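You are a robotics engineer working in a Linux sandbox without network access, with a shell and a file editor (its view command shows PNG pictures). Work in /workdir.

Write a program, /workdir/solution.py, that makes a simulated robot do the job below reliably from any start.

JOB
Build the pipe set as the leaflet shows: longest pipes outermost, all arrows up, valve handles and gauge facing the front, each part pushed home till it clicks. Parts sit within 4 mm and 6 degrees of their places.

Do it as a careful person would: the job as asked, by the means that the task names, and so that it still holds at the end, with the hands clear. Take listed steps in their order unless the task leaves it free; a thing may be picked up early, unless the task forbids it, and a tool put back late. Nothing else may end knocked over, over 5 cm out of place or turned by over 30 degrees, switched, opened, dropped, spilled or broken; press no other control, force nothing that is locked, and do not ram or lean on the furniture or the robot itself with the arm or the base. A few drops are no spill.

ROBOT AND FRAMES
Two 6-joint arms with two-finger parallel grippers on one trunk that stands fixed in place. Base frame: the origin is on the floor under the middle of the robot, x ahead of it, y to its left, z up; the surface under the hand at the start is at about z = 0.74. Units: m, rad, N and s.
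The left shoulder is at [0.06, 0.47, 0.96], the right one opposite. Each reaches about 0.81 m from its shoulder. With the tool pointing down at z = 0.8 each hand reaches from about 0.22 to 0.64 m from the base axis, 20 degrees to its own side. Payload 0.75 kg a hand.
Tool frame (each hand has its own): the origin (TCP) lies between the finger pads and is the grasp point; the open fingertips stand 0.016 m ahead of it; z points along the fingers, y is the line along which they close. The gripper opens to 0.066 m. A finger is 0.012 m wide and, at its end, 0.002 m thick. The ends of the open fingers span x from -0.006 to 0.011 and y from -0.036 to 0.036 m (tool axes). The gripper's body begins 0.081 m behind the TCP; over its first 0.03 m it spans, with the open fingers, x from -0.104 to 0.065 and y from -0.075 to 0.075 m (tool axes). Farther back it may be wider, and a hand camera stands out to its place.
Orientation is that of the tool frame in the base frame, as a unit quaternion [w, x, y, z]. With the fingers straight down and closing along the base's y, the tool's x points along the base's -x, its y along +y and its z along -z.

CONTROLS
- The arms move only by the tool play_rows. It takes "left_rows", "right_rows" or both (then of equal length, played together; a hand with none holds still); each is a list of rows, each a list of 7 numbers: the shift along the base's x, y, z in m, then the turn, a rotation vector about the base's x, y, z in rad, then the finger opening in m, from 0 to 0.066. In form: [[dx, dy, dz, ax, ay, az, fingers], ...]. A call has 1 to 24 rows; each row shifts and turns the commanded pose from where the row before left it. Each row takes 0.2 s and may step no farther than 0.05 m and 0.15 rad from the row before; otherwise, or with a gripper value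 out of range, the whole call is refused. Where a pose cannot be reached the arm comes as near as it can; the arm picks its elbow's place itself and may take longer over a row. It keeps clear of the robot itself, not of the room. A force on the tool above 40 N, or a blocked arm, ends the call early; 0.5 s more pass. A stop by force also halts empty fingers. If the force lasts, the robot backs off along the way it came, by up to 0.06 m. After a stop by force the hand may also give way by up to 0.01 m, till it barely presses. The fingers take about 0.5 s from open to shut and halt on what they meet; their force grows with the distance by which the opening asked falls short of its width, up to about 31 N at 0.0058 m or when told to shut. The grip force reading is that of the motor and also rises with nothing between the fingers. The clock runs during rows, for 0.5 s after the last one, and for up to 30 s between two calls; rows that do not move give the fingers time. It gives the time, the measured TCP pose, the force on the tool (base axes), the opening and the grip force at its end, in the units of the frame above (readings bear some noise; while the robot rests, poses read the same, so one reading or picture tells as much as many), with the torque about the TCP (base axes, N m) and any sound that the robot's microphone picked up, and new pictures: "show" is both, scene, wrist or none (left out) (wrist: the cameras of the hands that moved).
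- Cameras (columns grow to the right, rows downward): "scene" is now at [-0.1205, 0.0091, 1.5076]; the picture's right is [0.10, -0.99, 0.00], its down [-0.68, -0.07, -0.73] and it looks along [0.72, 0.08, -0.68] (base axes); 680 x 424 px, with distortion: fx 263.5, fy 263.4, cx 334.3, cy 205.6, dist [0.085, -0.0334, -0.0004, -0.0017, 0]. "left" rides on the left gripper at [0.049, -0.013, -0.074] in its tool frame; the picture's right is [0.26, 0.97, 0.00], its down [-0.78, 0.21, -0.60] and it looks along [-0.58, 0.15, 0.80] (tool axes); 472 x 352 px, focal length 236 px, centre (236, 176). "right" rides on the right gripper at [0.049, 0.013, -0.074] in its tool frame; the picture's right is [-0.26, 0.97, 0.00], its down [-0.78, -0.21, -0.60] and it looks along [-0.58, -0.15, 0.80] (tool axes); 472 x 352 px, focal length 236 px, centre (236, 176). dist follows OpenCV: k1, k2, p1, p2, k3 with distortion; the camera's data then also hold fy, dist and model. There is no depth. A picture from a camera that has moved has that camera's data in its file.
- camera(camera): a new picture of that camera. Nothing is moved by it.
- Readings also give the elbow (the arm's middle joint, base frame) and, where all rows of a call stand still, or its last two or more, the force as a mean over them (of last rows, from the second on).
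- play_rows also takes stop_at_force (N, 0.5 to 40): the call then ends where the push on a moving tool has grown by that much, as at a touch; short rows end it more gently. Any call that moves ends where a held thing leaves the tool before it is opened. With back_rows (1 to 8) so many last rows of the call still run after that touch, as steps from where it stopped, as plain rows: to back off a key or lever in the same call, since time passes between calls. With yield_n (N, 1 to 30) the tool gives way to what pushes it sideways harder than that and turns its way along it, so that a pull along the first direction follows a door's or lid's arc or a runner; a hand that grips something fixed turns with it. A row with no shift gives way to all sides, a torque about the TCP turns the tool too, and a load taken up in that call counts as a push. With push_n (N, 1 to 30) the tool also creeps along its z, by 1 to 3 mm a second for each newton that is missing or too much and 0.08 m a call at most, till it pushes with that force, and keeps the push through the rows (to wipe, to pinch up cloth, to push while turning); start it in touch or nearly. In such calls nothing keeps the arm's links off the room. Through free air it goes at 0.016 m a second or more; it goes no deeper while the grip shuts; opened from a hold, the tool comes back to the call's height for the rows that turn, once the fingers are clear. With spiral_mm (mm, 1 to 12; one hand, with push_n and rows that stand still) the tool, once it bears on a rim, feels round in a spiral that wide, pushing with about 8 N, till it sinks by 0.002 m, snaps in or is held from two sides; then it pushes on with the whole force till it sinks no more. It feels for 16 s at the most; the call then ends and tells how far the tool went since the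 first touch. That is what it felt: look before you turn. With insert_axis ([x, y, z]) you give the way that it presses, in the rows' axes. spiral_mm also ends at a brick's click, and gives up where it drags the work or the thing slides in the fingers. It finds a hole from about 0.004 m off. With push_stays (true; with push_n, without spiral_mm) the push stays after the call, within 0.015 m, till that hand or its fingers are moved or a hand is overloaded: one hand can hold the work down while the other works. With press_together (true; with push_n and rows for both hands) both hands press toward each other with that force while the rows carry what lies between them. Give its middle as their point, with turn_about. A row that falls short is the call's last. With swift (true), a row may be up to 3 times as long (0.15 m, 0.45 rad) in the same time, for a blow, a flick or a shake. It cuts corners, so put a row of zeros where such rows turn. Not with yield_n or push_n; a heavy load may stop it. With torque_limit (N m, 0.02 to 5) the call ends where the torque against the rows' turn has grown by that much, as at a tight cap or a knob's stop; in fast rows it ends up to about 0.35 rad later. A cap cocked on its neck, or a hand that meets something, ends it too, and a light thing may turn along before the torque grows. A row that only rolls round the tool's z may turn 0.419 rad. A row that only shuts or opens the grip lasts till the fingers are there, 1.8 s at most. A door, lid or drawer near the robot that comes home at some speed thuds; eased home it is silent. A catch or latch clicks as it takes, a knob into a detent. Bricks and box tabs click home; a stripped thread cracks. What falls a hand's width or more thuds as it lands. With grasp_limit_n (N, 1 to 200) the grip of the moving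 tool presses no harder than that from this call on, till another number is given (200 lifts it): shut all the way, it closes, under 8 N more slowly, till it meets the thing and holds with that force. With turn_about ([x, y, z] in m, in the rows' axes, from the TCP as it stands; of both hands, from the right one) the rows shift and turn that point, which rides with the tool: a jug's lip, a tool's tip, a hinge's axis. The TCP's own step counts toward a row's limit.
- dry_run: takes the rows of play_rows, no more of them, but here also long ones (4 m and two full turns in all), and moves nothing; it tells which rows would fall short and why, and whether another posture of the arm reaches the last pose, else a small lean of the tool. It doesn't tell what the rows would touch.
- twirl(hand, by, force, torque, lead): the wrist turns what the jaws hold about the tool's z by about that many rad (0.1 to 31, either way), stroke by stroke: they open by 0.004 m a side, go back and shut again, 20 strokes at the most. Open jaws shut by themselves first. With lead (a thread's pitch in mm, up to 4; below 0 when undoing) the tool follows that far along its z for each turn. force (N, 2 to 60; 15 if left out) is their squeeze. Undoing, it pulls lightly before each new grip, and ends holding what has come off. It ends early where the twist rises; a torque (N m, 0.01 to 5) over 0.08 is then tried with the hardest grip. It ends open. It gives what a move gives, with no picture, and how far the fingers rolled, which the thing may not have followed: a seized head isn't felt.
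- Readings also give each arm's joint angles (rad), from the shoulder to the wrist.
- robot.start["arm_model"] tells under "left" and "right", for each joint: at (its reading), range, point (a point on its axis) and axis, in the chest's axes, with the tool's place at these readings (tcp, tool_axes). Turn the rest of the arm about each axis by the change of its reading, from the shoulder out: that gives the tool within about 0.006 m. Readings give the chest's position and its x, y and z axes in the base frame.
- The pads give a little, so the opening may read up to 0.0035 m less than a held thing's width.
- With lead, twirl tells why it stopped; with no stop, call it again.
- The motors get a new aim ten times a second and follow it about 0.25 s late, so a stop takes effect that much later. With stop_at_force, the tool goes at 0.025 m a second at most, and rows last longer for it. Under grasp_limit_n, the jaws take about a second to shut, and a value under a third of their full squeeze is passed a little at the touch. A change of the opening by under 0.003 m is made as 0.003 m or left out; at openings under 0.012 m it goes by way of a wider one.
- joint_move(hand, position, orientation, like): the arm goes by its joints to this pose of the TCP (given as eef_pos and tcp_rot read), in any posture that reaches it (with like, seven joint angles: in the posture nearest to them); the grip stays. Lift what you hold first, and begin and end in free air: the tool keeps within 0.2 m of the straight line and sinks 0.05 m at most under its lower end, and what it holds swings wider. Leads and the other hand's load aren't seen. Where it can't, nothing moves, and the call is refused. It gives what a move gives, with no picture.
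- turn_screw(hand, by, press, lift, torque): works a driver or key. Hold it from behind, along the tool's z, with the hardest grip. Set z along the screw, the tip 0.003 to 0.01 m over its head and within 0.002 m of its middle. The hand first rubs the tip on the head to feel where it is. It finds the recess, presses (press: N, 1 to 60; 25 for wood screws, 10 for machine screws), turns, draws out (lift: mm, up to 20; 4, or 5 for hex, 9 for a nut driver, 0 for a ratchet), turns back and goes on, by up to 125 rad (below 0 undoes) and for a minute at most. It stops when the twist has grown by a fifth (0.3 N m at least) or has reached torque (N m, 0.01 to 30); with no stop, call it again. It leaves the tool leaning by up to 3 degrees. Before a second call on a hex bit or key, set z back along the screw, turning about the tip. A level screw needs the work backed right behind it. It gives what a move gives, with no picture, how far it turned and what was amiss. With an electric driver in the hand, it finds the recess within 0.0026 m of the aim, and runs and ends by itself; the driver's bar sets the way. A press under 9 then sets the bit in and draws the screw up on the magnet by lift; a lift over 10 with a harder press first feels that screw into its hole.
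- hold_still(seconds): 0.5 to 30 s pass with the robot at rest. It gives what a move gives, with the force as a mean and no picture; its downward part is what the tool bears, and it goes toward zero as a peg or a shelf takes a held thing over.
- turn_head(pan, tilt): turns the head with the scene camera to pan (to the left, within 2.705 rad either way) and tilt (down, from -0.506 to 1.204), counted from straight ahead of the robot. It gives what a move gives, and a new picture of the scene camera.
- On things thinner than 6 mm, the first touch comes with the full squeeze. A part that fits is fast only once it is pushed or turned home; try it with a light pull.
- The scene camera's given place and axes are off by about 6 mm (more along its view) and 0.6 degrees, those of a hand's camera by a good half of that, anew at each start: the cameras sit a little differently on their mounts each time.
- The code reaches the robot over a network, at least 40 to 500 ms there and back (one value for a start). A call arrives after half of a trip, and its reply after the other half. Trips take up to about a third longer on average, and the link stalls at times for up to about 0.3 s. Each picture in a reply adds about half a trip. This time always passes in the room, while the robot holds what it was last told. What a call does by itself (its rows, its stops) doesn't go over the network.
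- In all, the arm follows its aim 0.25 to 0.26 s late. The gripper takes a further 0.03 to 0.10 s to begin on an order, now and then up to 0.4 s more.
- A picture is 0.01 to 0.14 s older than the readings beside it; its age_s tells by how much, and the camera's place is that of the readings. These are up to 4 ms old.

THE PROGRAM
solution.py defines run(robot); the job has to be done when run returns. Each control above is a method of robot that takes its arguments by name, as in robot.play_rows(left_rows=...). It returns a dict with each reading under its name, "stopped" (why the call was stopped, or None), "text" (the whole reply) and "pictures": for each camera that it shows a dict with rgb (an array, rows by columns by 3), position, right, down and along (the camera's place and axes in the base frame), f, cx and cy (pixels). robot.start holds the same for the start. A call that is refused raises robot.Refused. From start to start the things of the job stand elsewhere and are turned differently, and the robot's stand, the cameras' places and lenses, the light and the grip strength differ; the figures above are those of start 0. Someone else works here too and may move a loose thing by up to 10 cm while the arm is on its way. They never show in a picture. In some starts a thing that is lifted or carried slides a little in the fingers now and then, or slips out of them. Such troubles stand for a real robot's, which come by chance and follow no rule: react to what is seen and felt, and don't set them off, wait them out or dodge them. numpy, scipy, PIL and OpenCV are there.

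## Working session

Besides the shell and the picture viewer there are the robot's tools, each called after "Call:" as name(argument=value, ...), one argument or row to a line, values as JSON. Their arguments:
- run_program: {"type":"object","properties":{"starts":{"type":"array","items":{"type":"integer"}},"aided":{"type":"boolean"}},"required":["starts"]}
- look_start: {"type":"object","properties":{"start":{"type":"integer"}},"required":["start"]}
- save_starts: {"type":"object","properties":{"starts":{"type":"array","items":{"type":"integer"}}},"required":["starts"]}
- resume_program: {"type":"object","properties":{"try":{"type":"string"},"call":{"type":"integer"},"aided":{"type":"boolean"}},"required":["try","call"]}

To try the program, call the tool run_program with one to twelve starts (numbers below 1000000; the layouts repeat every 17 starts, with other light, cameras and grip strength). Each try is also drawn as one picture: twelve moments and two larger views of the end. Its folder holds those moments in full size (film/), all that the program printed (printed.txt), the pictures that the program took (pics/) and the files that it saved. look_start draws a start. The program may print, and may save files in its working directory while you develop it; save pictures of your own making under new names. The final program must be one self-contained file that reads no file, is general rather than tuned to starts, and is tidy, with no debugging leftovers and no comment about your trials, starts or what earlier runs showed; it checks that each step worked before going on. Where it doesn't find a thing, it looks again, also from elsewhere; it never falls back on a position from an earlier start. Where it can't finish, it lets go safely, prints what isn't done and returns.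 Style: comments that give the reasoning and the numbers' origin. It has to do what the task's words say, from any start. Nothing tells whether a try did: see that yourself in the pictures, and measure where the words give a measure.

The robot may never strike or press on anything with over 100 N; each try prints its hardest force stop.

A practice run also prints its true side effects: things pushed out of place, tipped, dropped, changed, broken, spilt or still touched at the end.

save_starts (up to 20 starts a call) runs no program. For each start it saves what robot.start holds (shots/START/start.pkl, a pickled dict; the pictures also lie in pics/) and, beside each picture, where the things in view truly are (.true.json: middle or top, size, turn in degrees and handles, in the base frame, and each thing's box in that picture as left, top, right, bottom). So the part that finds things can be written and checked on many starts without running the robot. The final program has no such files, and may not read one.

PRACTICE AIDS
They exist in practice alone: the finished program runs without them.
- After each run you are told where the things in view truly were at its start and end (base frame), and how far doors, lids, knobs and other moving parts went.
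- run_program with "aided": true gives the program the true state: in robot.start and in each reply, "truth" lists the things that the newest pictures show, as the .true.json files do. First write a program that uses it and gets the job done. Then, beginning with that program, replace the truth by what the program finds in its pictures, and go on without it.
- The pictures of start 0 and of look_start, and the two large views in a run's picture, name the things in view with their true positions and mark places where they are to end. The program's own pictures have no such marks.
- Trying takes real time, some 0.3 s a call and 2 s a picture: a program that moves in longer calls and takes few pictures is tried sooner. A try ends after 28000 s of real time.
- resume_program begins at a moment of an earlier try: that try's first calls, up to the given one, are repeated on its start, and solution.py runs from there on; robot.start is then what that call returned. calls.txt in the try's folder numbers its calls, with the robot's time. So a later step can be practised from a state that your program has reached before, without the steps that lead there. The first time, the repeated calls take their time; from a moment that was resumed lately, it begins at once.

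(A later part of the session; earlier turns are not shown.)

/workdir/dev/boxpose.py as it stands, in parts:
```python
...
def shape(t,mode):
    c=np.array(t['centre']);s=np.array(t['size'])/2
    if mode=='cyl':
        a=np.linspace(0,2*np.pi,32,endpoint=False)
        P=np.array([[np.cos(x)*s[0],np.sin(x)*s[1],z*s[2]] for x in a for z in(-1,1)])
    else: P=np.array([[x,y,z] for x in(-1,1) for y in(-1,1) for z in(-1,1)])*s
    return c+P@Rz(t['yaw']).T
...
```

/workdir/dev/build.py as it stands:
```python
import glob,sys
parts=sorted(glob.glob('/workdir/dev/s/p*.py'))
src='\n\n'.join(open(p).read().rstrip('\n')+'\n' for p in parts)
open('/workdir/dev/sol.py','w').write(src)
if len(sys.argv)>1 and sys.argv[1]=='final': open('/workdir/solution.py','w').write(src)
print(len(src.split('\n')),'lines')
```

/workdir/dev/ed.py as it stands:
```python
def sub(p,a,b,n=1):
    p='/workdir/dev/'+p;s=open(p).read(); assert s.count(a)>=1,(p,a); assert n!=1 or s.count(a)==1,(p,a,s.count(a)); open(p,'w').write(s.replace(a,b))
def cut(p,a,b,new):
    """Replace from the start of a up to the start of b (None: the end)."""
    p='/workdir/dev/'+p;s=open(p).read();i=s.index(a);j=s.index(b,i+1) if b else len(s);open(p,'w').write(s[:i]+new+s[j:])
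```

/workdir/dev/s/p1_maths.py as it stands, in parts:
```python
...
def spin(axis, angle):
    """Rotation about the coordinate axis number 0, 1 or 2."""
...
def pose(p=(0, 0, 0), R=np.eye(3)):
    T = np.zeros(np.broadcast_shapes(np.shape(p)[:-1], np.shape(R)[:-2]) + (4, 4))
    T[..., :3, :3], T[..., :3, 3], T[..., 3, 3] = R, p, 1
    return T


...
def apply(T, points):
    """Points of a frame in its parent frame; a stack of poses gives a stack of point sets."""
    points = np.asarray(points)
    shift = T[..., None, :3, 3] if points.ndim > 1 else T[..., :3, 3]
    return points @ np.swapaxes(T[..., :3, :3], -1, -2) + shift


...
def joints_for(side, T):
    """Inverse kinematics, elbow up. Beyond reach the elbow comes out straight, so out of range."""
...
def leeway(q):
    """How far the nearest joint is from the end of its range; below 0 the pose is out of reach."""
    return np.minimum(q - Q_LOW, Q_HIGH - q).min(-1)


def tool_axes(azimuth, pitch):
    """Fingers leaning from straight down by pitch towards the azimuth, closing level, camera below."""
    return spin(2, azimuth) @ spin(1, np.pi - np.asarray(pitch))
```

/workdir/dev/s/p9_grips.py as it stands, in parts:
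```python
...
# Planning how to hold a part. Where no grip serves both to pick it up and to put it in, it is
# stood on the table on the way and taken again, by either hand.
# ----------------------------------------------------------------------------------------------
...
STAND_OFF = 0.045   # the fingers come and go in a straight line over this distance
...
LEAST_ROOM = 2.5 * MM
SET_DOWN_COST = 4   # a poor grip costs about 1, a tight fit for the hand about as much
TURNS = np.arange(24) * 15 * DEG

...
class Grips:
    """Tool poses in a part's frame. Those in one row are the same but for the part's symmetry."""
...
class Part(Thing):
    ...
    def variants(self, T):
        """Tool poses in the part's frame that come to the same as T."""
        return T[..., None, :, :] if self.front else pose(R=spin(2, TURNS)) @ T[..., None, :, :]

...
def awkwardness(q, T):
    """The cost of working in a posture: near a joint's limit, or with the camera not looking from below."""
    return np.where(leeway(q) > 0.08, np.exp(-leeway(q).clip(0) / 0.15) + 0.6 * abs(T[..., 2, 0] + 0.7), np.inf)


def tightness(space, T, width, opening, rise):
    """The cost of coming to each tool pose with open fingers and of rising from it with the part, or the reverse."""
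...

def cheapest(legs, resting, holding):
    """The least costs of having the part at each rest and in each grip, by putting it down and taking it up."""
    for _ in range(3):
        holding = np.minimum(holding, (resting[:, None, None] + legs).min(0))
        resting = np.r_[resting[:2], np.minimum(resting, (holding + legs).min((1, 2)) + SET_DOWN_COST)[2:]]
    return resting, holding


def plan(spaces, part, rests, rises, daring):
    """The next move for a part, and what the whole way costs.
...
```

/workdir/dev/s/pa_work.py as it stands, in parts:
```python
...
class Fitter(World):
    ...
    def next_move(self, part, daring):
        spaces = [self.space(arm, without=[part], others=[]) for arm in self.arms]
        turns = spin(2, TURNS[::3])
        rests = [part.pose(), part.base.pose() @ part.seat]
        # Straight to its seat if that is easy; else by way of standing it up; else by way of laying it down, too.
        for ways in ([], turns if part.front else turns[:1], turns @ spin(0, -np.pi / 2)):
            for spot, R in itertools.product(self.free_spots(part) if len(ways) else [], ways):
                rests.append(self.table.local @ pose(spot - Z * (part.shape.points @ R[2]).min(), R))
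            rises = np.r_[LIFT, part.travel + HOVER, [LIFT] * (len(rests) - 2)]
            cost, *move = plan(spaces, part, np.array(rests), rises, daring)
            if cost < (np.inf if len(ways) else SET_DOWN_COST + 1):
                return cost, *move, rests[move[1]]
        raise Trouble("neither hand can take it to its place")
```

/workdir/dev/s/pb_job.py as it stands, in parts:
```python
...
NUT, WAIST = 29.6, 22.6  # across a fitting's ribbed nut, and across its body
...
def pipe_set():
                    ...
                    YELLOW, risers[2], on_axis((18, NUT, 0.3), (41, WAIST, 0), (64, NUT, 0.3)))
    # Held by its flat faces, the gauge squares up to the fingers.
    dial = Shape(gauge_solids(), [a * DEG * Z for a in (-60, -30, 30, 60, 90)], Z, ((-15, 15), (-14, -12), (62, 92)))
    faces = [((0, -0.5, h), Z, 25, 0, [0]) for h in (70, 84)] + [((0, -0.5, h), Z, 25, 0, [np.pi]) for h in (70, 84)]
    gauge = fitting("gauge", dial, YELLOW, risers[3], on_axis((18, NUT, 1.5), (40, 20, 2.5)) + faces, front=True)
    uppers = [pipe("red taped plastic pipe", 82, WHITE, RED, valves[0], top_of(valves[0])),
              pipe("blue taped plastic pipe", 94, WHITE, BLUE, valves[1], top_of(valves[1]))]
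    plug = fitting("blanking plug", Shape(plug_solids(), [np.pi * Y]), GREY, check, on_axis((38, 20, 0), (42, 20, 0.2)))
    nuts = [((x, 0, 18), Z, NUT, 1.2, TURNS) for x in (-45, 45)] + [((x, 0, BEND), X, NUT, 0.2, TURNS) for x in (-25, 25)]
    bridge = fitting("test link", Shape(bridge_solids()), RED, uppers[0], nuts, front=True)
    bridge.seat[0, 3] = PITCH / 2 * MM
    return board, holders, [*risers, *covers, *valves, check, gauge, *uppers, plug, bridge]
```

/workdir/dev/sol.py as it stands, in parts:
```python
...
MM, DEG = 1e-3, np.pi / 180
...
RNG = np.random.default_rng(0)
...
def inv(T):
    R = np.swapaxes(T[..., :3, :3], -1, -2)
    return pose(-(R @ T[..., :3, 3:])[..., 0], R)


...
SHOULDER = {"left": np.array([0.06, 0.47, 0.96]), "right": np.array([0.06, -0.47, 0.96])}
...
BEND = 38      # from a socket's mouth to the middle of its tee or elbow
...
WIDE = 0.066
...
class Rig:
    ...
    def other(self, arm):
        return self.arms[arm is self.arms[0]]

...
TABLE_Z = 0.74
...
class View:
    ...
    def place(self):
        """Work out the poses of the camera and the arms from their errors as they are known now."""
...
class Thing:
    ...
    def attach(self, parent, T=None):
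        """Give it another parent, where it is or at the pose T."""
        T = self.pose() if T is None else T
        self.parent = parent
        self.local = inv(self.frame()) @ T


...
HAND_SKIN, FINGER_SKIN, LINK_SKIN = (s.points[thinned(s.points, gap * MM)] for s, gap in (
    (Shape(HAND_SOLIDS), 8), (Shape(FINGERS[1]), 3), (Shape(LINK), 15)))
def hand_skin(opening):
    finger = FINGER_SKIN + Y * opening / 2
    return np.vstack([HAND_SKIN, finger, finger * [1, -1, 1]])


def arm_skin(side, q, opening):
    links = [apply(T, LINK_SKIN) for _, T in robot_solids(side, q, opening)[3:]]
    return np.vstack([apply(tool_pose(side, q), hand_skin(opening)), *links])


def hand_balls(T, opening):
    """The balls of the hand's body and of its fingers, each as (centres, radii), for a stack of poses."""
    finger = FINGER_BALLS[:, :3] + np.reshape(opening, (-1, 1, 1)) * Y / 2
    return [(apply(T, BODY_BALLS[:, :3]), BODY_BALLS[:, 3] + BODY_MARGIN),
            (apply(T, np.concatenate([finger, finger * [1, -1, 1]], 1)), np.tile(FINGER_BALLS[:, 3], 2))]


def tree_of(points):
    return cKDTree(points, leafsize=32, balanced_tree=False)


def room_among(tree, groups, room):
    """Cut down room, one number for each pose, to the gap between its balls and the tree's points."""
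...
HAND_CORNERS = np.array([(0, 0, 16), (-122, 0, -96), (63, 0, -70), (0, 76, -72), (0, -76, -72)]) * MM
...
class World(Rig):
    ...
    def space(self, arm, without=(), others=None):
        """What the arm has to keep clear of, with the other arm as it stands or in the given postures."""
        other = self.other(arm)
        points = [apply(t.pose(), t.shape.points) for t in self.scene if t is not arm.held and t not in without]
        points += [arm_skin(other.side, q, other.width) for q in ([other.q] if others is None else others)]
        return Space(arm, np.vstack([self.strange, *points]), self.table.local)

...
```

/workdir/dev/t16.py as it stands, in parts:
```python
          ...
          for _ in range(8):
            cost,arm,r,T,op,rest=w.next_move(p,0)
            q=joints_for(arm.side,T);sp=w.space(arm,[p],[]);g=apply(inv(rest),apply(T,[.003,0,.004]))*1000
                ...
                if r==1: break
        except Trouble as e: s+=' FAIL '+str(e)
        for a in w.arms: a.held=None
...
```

```bash
cd /workdir/dev; python3 - <<'E'
from ed import *
cut('s/p9_grips.py','def cheapest',None,'''def meeting(spaces, giver, grip, width, opening, offers):
    """A place in the air where one hand, with that grip, can pass a part to the other.

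    The offers are grips (with their costs) from which the taker can put it in. Gives the cost,
    the part's pose, and the taker's grip and opening.
    """
    arms = [spaces[giver].arm, spaces[1 - giver].arm]
    backs = pose(-np.linspace(0, STAND_OFF, 4)[:, None] * Z)
    swept = tree_of(np.vstack([apply(grip, hand_skin(width)), *apply(grip @ backs, hand_skin(opening))]))
    G, (wide, shut, cost) = offers.T.reshape(-1, 4, 4), np.repeat([offers.opening, offers.width, offers.cost], offers.T.shape[1], 1)
    room = room_among(swept, hand_balls(G, shut), 15 * MM)
    for back in backs:
        room = room_among(swept, hand_balls(G @ back, wide), room)
    cost = np.where(room > 6 * MM, cost + 2 * np.exp(-room.clip(0) / (6 * MM)), np.inf)
    for k in np.argsort(cost + RNG.uniform(0, 0.3, len(cost)))[:min(4, np.isfinite(cost).sum())]:
        n, side = 1500, np.sign(SHOULDER[arms[0].side][1])
        R = tool_axes(-side * RNG.uniform(0, 2, n), RNG.uniform(0, 1.9, n)) @ spin(2, RNG.uniform(-np.pi, np.pi, n))
        places = pose(RNG.uniform((0.26, -0.15, 0.9), (0.5, 0.15, 1.12), (n, 3)), R) @ inv(grip)
        Q = np.array([joints_for(arm.side, places[:, None] @ g @ backs[[0, -1]]) for arm, g in zip(arms, (grip, G[k]))])
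        ease = np.where(abs(Q[:, :, 0] - Q[:, :, 1]).max((0, 2)) < 0.6, leeway(Q).min((0, 2)), 0)
        for i in np.argsort(-np.minimum(ease, 0.45) + 0.2 * places[:, 2, 3])[:12]:
            links = [tree_of(arm_skin(arm.side, q[i, 0], WIDE)[-2 * len(LINK_SKIN):]) for arm, q in zip(arms, Q)]
            if ease[i] > 0.12 and all(
                    min(space.room(q[i], WIDE, enough=0.04).min(), tree.query(arm_skin(space.arm.side, q[i, 0], WIDE)[::9])[0].min())
                    > 0.03 for space, q, tree in zip((spaces[giver], spaces[1 - giver]), Q, links[::-1])):
                return cost[k] + PASSING_COST, places[i], G[k], wide[k]
    return (np.inf,)


def cheapest(legs, resting, holding):
    """The least costs of having the part at each rest and in each grip, by putting it down and taking it up."""
    for _ in range(3):
        holding = np.minimum(holding, (resting[:, None, None] + legs).min(0))
        resting = np.r_[resting[:2], np.minimum(resting, (holding + legs).min((1, 2)) + SET_DOWN_COST)[2:]]
    return resting, holding


@dataclass
class Move:
    """What to do next: the arm is to pick, seat, set down or take over the part, which is then at that pose."""
    kind: str
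    arm: Arm
    place: np.ndarray
    grip: np.ndarray
    opening: float
    cost: float


class Planner:
    """Finds the cheapest way of a part to its seat.

    The rests are its pose now, its seat, and places on the table; the rises tell how high it is
    lifted from each. cost[rest, arm, grip, variant] starts as a hopeful guess, and the room round
    the hand is checked only where that promises most. Daring adds chance, so that a way that
    has failed is not taken for ever.
    """

    def __init__(self, spaces, part, rests, rises, daring):
        self.spaces, self.arms, self.rests, self.rises = spaces, [space.arm for space in spaces], rests, rises
        self.grips, self.holder = part.grips, part.parent if part.parent in self.arms else None
        if self.holder:
            as_held = (part.variants(inv(part.local)), self.holder.width + 2 * MM, self.holder.release, 0)
            self.grips = Grips(*(np.concatenate([old, [new]]) for old, new in zip(vars(self.grips).values(), as_held)))
        self.cost = np.full((len(rests), 2, *self.grips.T.shape[:2]), np.inf)
        for rest, cost in zip(rests, self.cost):
            T = rest @ self.grips.T
            above = apply(T, HAND_CORNERS)[..., 2].min(-1) > TABLE_Z - 0.01
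            for a, arm in enumerate(self.arms):
                cost[a][above] = awkwardness(joints_for(arm.side, T[above]), T[above])
        self.cost += (self.grips.cost + daring * RNG.exponential(size=(2, len(self.grips.T))))[..., None] / 2
        self.checked = np.isinf(self.cost)

    def check(self, promise):
        """Add the tightness to the entries with the best promise among those not yet checked."""
        promise = np.where(self.checked, np.inf, promise).ravel()
        some = np.argpartition(promise, 200)[:200]
        r, a, k, s = np.unravel_index(some[np.isfinite(promise[some])], self.cost.shape)
        for n in set(a):
            i = r[a == n], n, k[a == n], s[a == n]
            self.cost[i] += tightness(self.spaces[n], self.rests[i[0]] @ self.grips.T[i[2:]],
                                      self.grips.width[i[2]], self.grips.opening[i[2]], self.rises[i[0]])
            self.checked[i] = True

    def offers(self, a):
        """The best grips with which that arm can seat the part."""
        only = np.full(self.cost.shape[:2] + (1, 1), np.inf)
        only[1, a] = 0
        for _ in range(3):
            self.check(self.cost + only)
        cost = np.where(self.checked[1, a], self.cost[1, a], np.inf).min(1) + self.grips.cost / 2
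        k = np.argsort(cost)[:600 // self.grips.T.shape[1]]
        return Grips(self.grips.T[k], self.grips.width[k], self.grips.opening[k], cost[k])

    def best_move(self):
        grips, nowhere = self.grips, np.full(len(self.rests), np.inf)
        start, goal, holding = nowhere.copy(), nowhere.copy(), np.full(self.cost.shape[1:3], np.inf)
        goal[1] = 0
        if self.holder:
            holding[self.arms.index(self.holder), -1] = 0
        else:
            start[0] = 0
        # What it takes to finish from each grip by way of the other hand; a guess till a meeting is planned.
        offers, meetings = [self.offers(1 - a) for a in (0, 1)], {}
        passing = np.array([np.full(len(grips.T), PASSING_COST + offer.cost.min() + 1.5) for offer in offers])
        for _ in range(200):
            guess = self.cost + 0.5 * ~self.checked
            to_rest, to_grip = cheapest(guess.min(-1), start, holding)
            from_rest, from_grip = cheapest(guess.min(-1), goal, passing)
            taking = guess + (to_rest[:, None, None] + from_grip)[..., None]
            putting = guess + (to_grip + from_rest[:, None, None])[..., None]
            total, through = (to_grip + from_grip).min(), np.minimum(taking, putting)
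            a, k = np.unravel_index((to_grip + passing).argmin(), passing.shape)
            if (through[~self.checked] < total + 1e-6).any():
                self.check(through)
            elif (to_grip + passing)[a, k] < total + 1e-6 and (a, k) not in meetings:
                meetings[a, k] = meeting(self.spaces, a, grips.T[k, 0], grips.width[k], grips.opening[k], offers[a])
                passing[a, k] = meetings[a, k][0]
            else:
                break
        if self.holder:
            a, k = self.arms.index(self.holder), len(grips.T) - 1
            ways = np.where(self.checked[:, a, k], putting[:, a, k], np.inf)
            if meetings.get((a, k), [np.inf])[0] < ways.min():
                return Move("take over", self.arms[1 - a], *meetings[a, k][1:], meetings[a, k][0])
            r, s = np.unravel_index(ways.argmin(), ways.shape)
        else:
            r, ways = 0, np.where(self.checked[0], taking[0], np.inf)
            a, k, s = np.unravel_index(ways.argmin(), ways.shape)
        return Move(("pick", "seat", "set down")[min(r, 2)], self.arms[a], self.rests[r], grips.T[k, s], grips.opening[k], ways.min())
''')
sub('s/p9_grips.py','''SET_DOWN_COST = 4   # a poor grip costs about 1, a tight fit for the hand about as much
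''','''SET_DOWN_COST, PASSING_COST = 4, 3.5  # a poor grip costs about 1, a tight fit for the hand about as much
''')
sub('s/p9_grips.py','''# stood on the table on the way and taken again, by either hand.''','''# passed to the other hand or set down on the table on the way.''')
sub('s/pa_work.py','''            cost, *move = plan(spaces, part, np.array(rests), rises, daring)
            if cost < (np.inf if len(ways) else SET_DOWN_COST + 1):
                return cost, *move, rests[move[1]]''','''            move = Planner(spaces, part, np.array(rests), rises, daring).best_move()
            if move.cost < (np.inf if len(ways) else SET_DOWN_COST + 3):
                return move''')
sub('s/pb_job.py','''[((x, 0, 18), Z, NUT, 1.2, TURNS) for x in (-45, 45)] + [((x, 0, BEND), X, NUT, 0.2, TURNS) for x in (-25, 25)]''','''[((x, 0, 12), Z, NUT, 2, TURNS) for x in (-45, 45)] + [
        ((side * x, 0, BEND), X, NUT, cost, TURNS) for side in (-1, 1) for x, cost in ((17, 0.8), (23, 0))]''')
cut('t16.py','            cost,arm,r,T','        except Trouble','''            m=w.next_move(p,0);arm=m.arm;T=m.place@m.grip;op=m.opening
            q=joints_for(arm.side,T);sp=w.space(arm,[p],[]);g=apply(m.grip,[.003,0,.004])*1000
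            s+=f" | {m.cost:.1f} {arm.side[0]} {m.kind} th{np.degrees(np.arctan2(-T[2,0],-T[2,2])):.0f} lw{leeway(q):.2f} rm{sp.room(q[None],op)[0]*1000:.0f}"+(f" h{g[2]:.0f}" if m.kind in('pick','take over') else '')
            for a in w.arms: a.held=None
            if m.kind in('pick','take over'):
                arm.reading=q-arm.errors[:6];p.attach(arm,m.place);arm.held=p;arm.release=op;arm.width=op-.015
            else:
                p.attach(w.table,m.place)
                if m.kind=='seat': break
''')
E
python3 build.py; export OMP_NUM_THREADS=1; (python3 t16.py 0 1 2 3 4 5 6 7 8 > cache/o1.txt 2>&1 & python3 t16.py 9 10 11 12 13 14 15 16 > cache/o2.txt 2>&1; wait); cat cache/o1.txt cache/o2.txt
```

```text
1734 lines
start 0
[(272, 24), (237, 24), (325, 24), (324, 24), (96, 24), (96, 24), (96, 24), (96, 24), (1450, 1), (1450, 1), (120, 24), (1433, 1), (237, 24), (271, 24), (96, 24), (3126, 1)] 2.7854274950000004
  check valve                2.4s  | 5.5 r pick th44 lw0.21 rm6 h69 | 4.3 l take over th85 lw0.55 rm12 h41 | 0.5 l seat th105 lw0.30 rm12
  test link                  2.2s  | 6.0 r pick th45 lw0.36 rm10 h38 | 5.0 l take over th11 lw0.68 rm12 h43 | 0.2 l seat th45 lw0.39 rm12
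start 1
  er on the long copper pipe 3.6s  | 9.8 l pick th1 lw0.41 rm5 h15 | 7.7 l set down th-0 lw0.49 rm5 | 2.6 l pick th45 lw0.48 rm3 h13 | 0.6 l seat th45 lw0.60 rm10
  blue service valve         2.1s  FAIL neither hand can take it to its place
  test link                  2.9s  | 5.7 r pick th15 lw0.33 rm10 h38 | 4.4 l take over th161 lw0.47 rm12 h38 | 0.6 l seat th-0 lw0.53 rm12
start 2
  er on the long copper pipe 1.6s  FAIL neither hand can take it to its place
  test link                  2.6s  | 6.3 r pick th30 lw0.41 rm10 h38 | 5.2 l take over th-68 lw0.44 rm12 h40 | 0.6 l seat th16 lw0.44 rm10
start 3
   the red taped copper pipe 1.5s  FAIL neither hand can take it to its place
  the blue taped copper pipe 1.0s  FAIL neither hand can take it to its place
  red service valve          1.1s  | 6.0 r pick th-0 lw0.50 rm9 h58 | 5.0 l take over th120 lw0.44 rm12 h18 | 0.8 l seat th105 lw0.12 rm12
  blue service valve         1.4s  | 6.7 r pick th48 lw0.24 rm4 h61 | 5.1 l take over th79 lw0.47 rm12 h18 | 0.8 l seat th90 lw0.15 rm12
  test link                  2.5s  | 5.8 r pick th15 lw0.33 rm11 h38 | 4.6 l take over th101 lw0.61 rm12 h38 | 0.7 l seat th-0 lw0.42 rm11
start 4
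  long copper pipe           4.2s  | 4.8 l pick th45 lw0.56 rm12 h95 | 4.4 r take over th46 lw0.53 rm12 h51 | 0.4 r seat th75 lw0.35 rm12
  red service valve          1.9s  FAIL neither hand can take it to its place
  blue service valve         1.5s  | 5.0 r pick th45 lw0.43 rm12 h58 | 4.7 l take over th46 lw0.51 rm12 h18 | 0.6 l seat th90 lw0.21 rm12
  gauge                      3.8s  | 5.7 r pick th45 lw0.52 rm12 h84 | 5.6 l take over th93 lw0.49 rm12 h18 | 0.5 l seat th75 lw0.37 rm12
  blanking plug              6.7s  | 7.5 l pick th-37 lw0.16 rm6 h43 | 4.9 l set down th45 lw0.42 rm12 | 1.0 r pick th45 lw0.45 rm12 h42 | 0.6 r seat th45 lw0.54 rm8
start 5
  long plastic pipe          4.1s  | 4.9 l pick th46 lw0.53 rm12 h95 | 4.4 r take over th73 lw0.58 rm12 h62 | 0.5 r seat th90 lw0.25 rm12
  er on the long copper pipe 4.7s  | 9.8 r pick th13 lw0.43 rm5 h15 | 8.0 r set down th15 lw0.36 rm4 | 2.8 l pick th45 lw0.25 rm3 h13 | 0.6 l seat th45 lw0.42 rm10
  test link                  2.2s  | 6.5 r pick th30 lw0.31 rm10 h38 | 5.3 l take over th-87 lw0.51 rm12 h40 | 0.7 l seat th15 lw0.29 rm10
start 6
  red service valve          1.3s  | 5.7 r pick th32 lw0.42 rm9 h56 | 4.9 l take over th-84 lw0.57 rm12 h18 | 0.6 l seat th90 lw0.26 rm12
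  test link                  2.8s  | 5.8 r pick th21 lw0.50 rm6 h36 | 4.7 l take over th81 lw0.84 rm12 h38 | 0.5 l seat th15 lw0.47 rm11
start 7
  long plastic pipe          5.3s  | 4.8 l pick th45 lw0.64 rm12 h95 | 4.5 r take over th69 lw0.62 rm12 h62 | 0.5 r seat th90 lw0.21 rm12
  red service valve          0.9s  | 5.2 r pick th45 lw0.48 rm10 h63 | 4.5 l take over th57 lw0.50 rm12 h18 | 0.6 l seat th90 lw0.27 rm12
  check valve                2.7s  | 4.7 r pick th45 lw0.60 rm12 h64 | 4.5 l take over th61 lw0.52 rm12 h18 | 0.5 l seat th90 lw0.31 rm12
  blanking plug              3.1s  FAIL neither hand can take it to its place
  test link                  2.0s  | 6.5 l pick th30 lw0.39 rm5 h36 | 5.0 r take over th76 lw0.50 rm12 h40 | 0.7 r seat th16 lw0.36 rm10
start 8
  er on the long copper pipe 1.3s  FAIL neither hand can take it to its place
  red service valve          2.2s  | 5.4 r pick th44 lw0.40 rm10 h63 | 4.7 l take over th10 lw0.63 rm12 h18 | 0.7 l seat th90 lw0.16 rm12
  check valve                3.2s  | 5.4 r pick th60 lw0.40 rm12 h41 | 5.1 l take over th69 lw0.59 rm12 h18 | 0.6 l seat th105 lw0.23 rm12
  test link                  2.1s  | 5.6 r pick th15 lw0.56 rm6 h36 | 4.0 l take over th-32 lw0.55 rm12 h38 | 0.2 l seat th45 lw0.53 rm12
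start 9
[(272, 24), (237, 24), (325, 24), (324, 24), (96, 24), (96, 24), (96, 24), (96, 24), (1450, 1), (1450, 1), (120, 24), (1433, 1), (237, 24), (271, 24), (96, 24), (3126, 1)] 2.7940895880000003
  long plastic pipe          1.3s  | 6.8 l pick th60 lw0.43 rm12 h73 | 6.6 r take over th45 lw0.66 rm12 h109 | 0.7 r seat th60 lw0.11 rm12
  the blue taped copper pipe 2.9s  | 10.3 l pick th14 lw0.38 rm4 h15 | 8.3 l set down th15 lw0.43 rm4 | 3.1 r pick th30 lw0.35 rm4 h14 | 1.1 r seat th30 lw0.14 rm6
  r on the long plastic pipe 0.1s  FAIL neither hand can take it to its place
  red service valve          1.5s  | 5.9 r pick th16 lw0.26 rm4 h16 | 4.1 l take over th-51 lw0.61 rm12 h58 | 0.2 l seat th45 lw0.34 rm12
  gauge                      1.9s  | 18.2 r pick th-35 lw0.18 rm3 h21 | 13.8 r set down th60 lw0.31 rm6 | 9.1 l pick th30 lw0.39 rm12 h84 | 8.8 r take over th-41 lw0.46 rm12 h43 | 1.5 r seat th-60 lw0.15 rm12
  test link                  2.1s  | 5.7 r pick th0 lw0.24 rm5 h40 | 4.1 l take over th-10 lw0.63 rm12 h38 | 0.3 l seat th45 lw0.36 rm12
start 10
   the red taped copper pipe 0.9s  FAIL neither hand can take it to its place
  blanking plug              2.6s  FAIL neither hand can take it to its place
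  test link                  2.5s  | 6.1 r pick th15 lw0.30 rm11 h38 | 4.7 l take over th79 lw0.56 rm12 h38 | 0.7 l seat th-0 lw0.28 rm11
start 11
  r on the long plastic pipe 5.5s  | 9.9 l pick th17 lw0.35 rm4 h15 | 7.8 l set down th15 lw0.40 rm4 | 2.7 r pick th45 lw0.38 rm3 h13 | 0.7 r seat th45 lw0.39 rm10
  blue service valve         1.3s  | 6.6 r pick th-26 lw0.54 rm3 h13 | 4.2 l take over th82 lw0.73 rm12 h58 | 0.3 l seat th45 lw0.26 rm12
  check valve                1.7s  | 5.2 r pick th35 lw0.38 rm11 h67 | 4.4 l take over th24 lw0.50 rm12 h18 | 0.4 l seat th60 lw0.59 rm12
  gauge                      3.8s  | 8.9 r pick th20 lw0.46 rm5 h42 | 6.4 l take over th28 lw0.52 rm12 h86 | 1.6 l seat th75 lw0.15 rm3
  test link                  2.4s  | 6.0 r pick th45 lw0.32 rm9 h38 | 4.9 l take over th51 lw0.56 rm12 h43 | 0.2 l seat th45 lw0.35 rm12
start 12
  r on the long plastic pipe 4.7s  | 9.8 l pick th2 lw0.49 rm5 h15 | 7.9 l set down th0 lw0.30 rm5 | 2.7 r pick th45 lw0.30 rm3 h13 | 0.7 r seat th45 lw0.40 rm10
  red service valve          1.1s  FAIL neither hand can take it to its place
  check valve                2.8s  | 4.8 r pick th45 lw0.35 rm12 h64 | 4.4 l take over th49 lw0.75 rm12 h18 | 0.4 l seat th75 lw0.51 rm12
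  test link                  2.3s  | 5.1 r pick th0 lw0.49 rm11 h38 | 3.8 l take over th-36 lw0.61 rm12 h38 | 0.2 l seat th45 lw0.48 rm12
start 13
  red taped copper pipe      1.6s  | 6.1 l pick th45 lw0.61 rm12 h82 | 5.8 r take over th50 lw0.75 rm12 h51 | 1.0 r seat th75 lw0.08 rm9
  blue taped copper pipe     2.9s  | 6.1 l pick th60 lw0.38 rm7 h37 | 5.4 r take over th90 lw0.50 rm12 h75 | 0.2 r seat th45 lw0.36 rm12
  long copper pipe           0.5s  FAIL neither hand can take it to its place
   the red taped copper pipe 0.2s  FAIL neither hand can take it to its place
  the blue taped copper pipe 4.0s  | 11.1 l pick th46 lw0.18 rm3 h13 | 9.0 l set down th-45 lw0.12 rm4 | 2.7 r pick th-15 lw0.31 rm11 h8 | 1.2 r seat th75 lw0.11 rm10
  er on the long copper pipe 0.2s  FAIL neither hand can take it to its place
  red service valve          0.6s  | 5.6 r pick th46 lw0.46 rm12 h58 | 5.2 r set down th45 lw0.55 rm12 | 1.1 r pick th60 lw0.36 rm12 h58 | 0.6 r seat th60 lw0.17 rm12
  check valve                0.2s  FAIL neither hand can take it to its place
  red taped plastic pipe     3.8s  | 5.7 l pick th45 lw0.56 rm12 h75 | 5.1 r take over th87 lw0.75 rm12 h48 | 0.9 r seat th90 lw0.09 rm12
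  blanking plug              0.1s  FAIL neither hand can take it to its place
start 14
  long plastic pipe          4.5s  | 4.8 l pick th45 lw0.60 rm12 h95 | 4.4 r take over th79 lw0.68 rm12 h62 | 0.5 r seat th90 lw0.28 rm12
  blue service valve         1.2s  | 5.5 r pick th-4 lw0.30 rm8 h16 | 4.1 l take over th-11 lw0.67 rm12 h58 | 0.3 l seat th45 lw0.29 rm12
  test link                  2.4s  | 5.2 r pick th15 lw0.39 rm11 h38 | 4.0 l take over th7 lw0.56 rm12 h38 | 0.2 l seat th45 lw0.44 rm12
start 15
  r on the long plastic pipe 1.1s  FAIL neither hand can take it to its place
  blanking plug              2.4s  FAIL neither hand can take it to its place
  test link                  2.5s  | 5.3 r pick th-0 lw0.41 rm11 h38 | 3.8 l take over th-106 lw0.62 rm12 h38 | 0.2 l seat th45 lw0.50 rm12
start 16
  long copper pipe           4.2s  | 5.0 l pick th46 lw0.59 rm12 h95 | 4.5 r take over th62 lw0.53 rm12 h51 | 0.4 r seat th75 lw0.33 rm12
   the red taped copper pipe 4.2s  | 9.9 l pick th43 lw0.43 rm4 h13 | 7.3 l set down th45 lw0.38 rm3 | 2.9 r pick th45 lw0.28 rm3 h13 | 0.8 r seat th45 lw0.22 rm10
  r on the long plastic pipe 3.7s  | 10.0 l pick th13 lw0.32 rm4 h15 | 7.8 l set down th15 lw0.55 rm4 | 2.6 l pick th45 lw0.42 rm3 h13 | 0.6 l seat th45 lw0.40 rm10
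  blue service valve         0.9s  | 5.6 r pick th-24 lw0.29 rm11 h13 | 4.2 l take over th-36 lw0.64 rm12 h58 | 0.3 l seat th60 lw0.35 rm12
  gauge                      3.7s  | 5.8 r pick th46 lw0.36 rm12 h84 | 5.6 l take over th21 lw0.52 rm12 h18 | 0.4 l seat th60 lw0.38 rm12
  blanking plug              5.7s  | 7.6 l pick th-26 lw0.25 rm4 h41 | 5.2 l set down th60 lw0.36 rm12 | 1.0 r pick th60 lw0.38 rm12 h42 | 0.5 r seat th60 lw0.55 rm9
```

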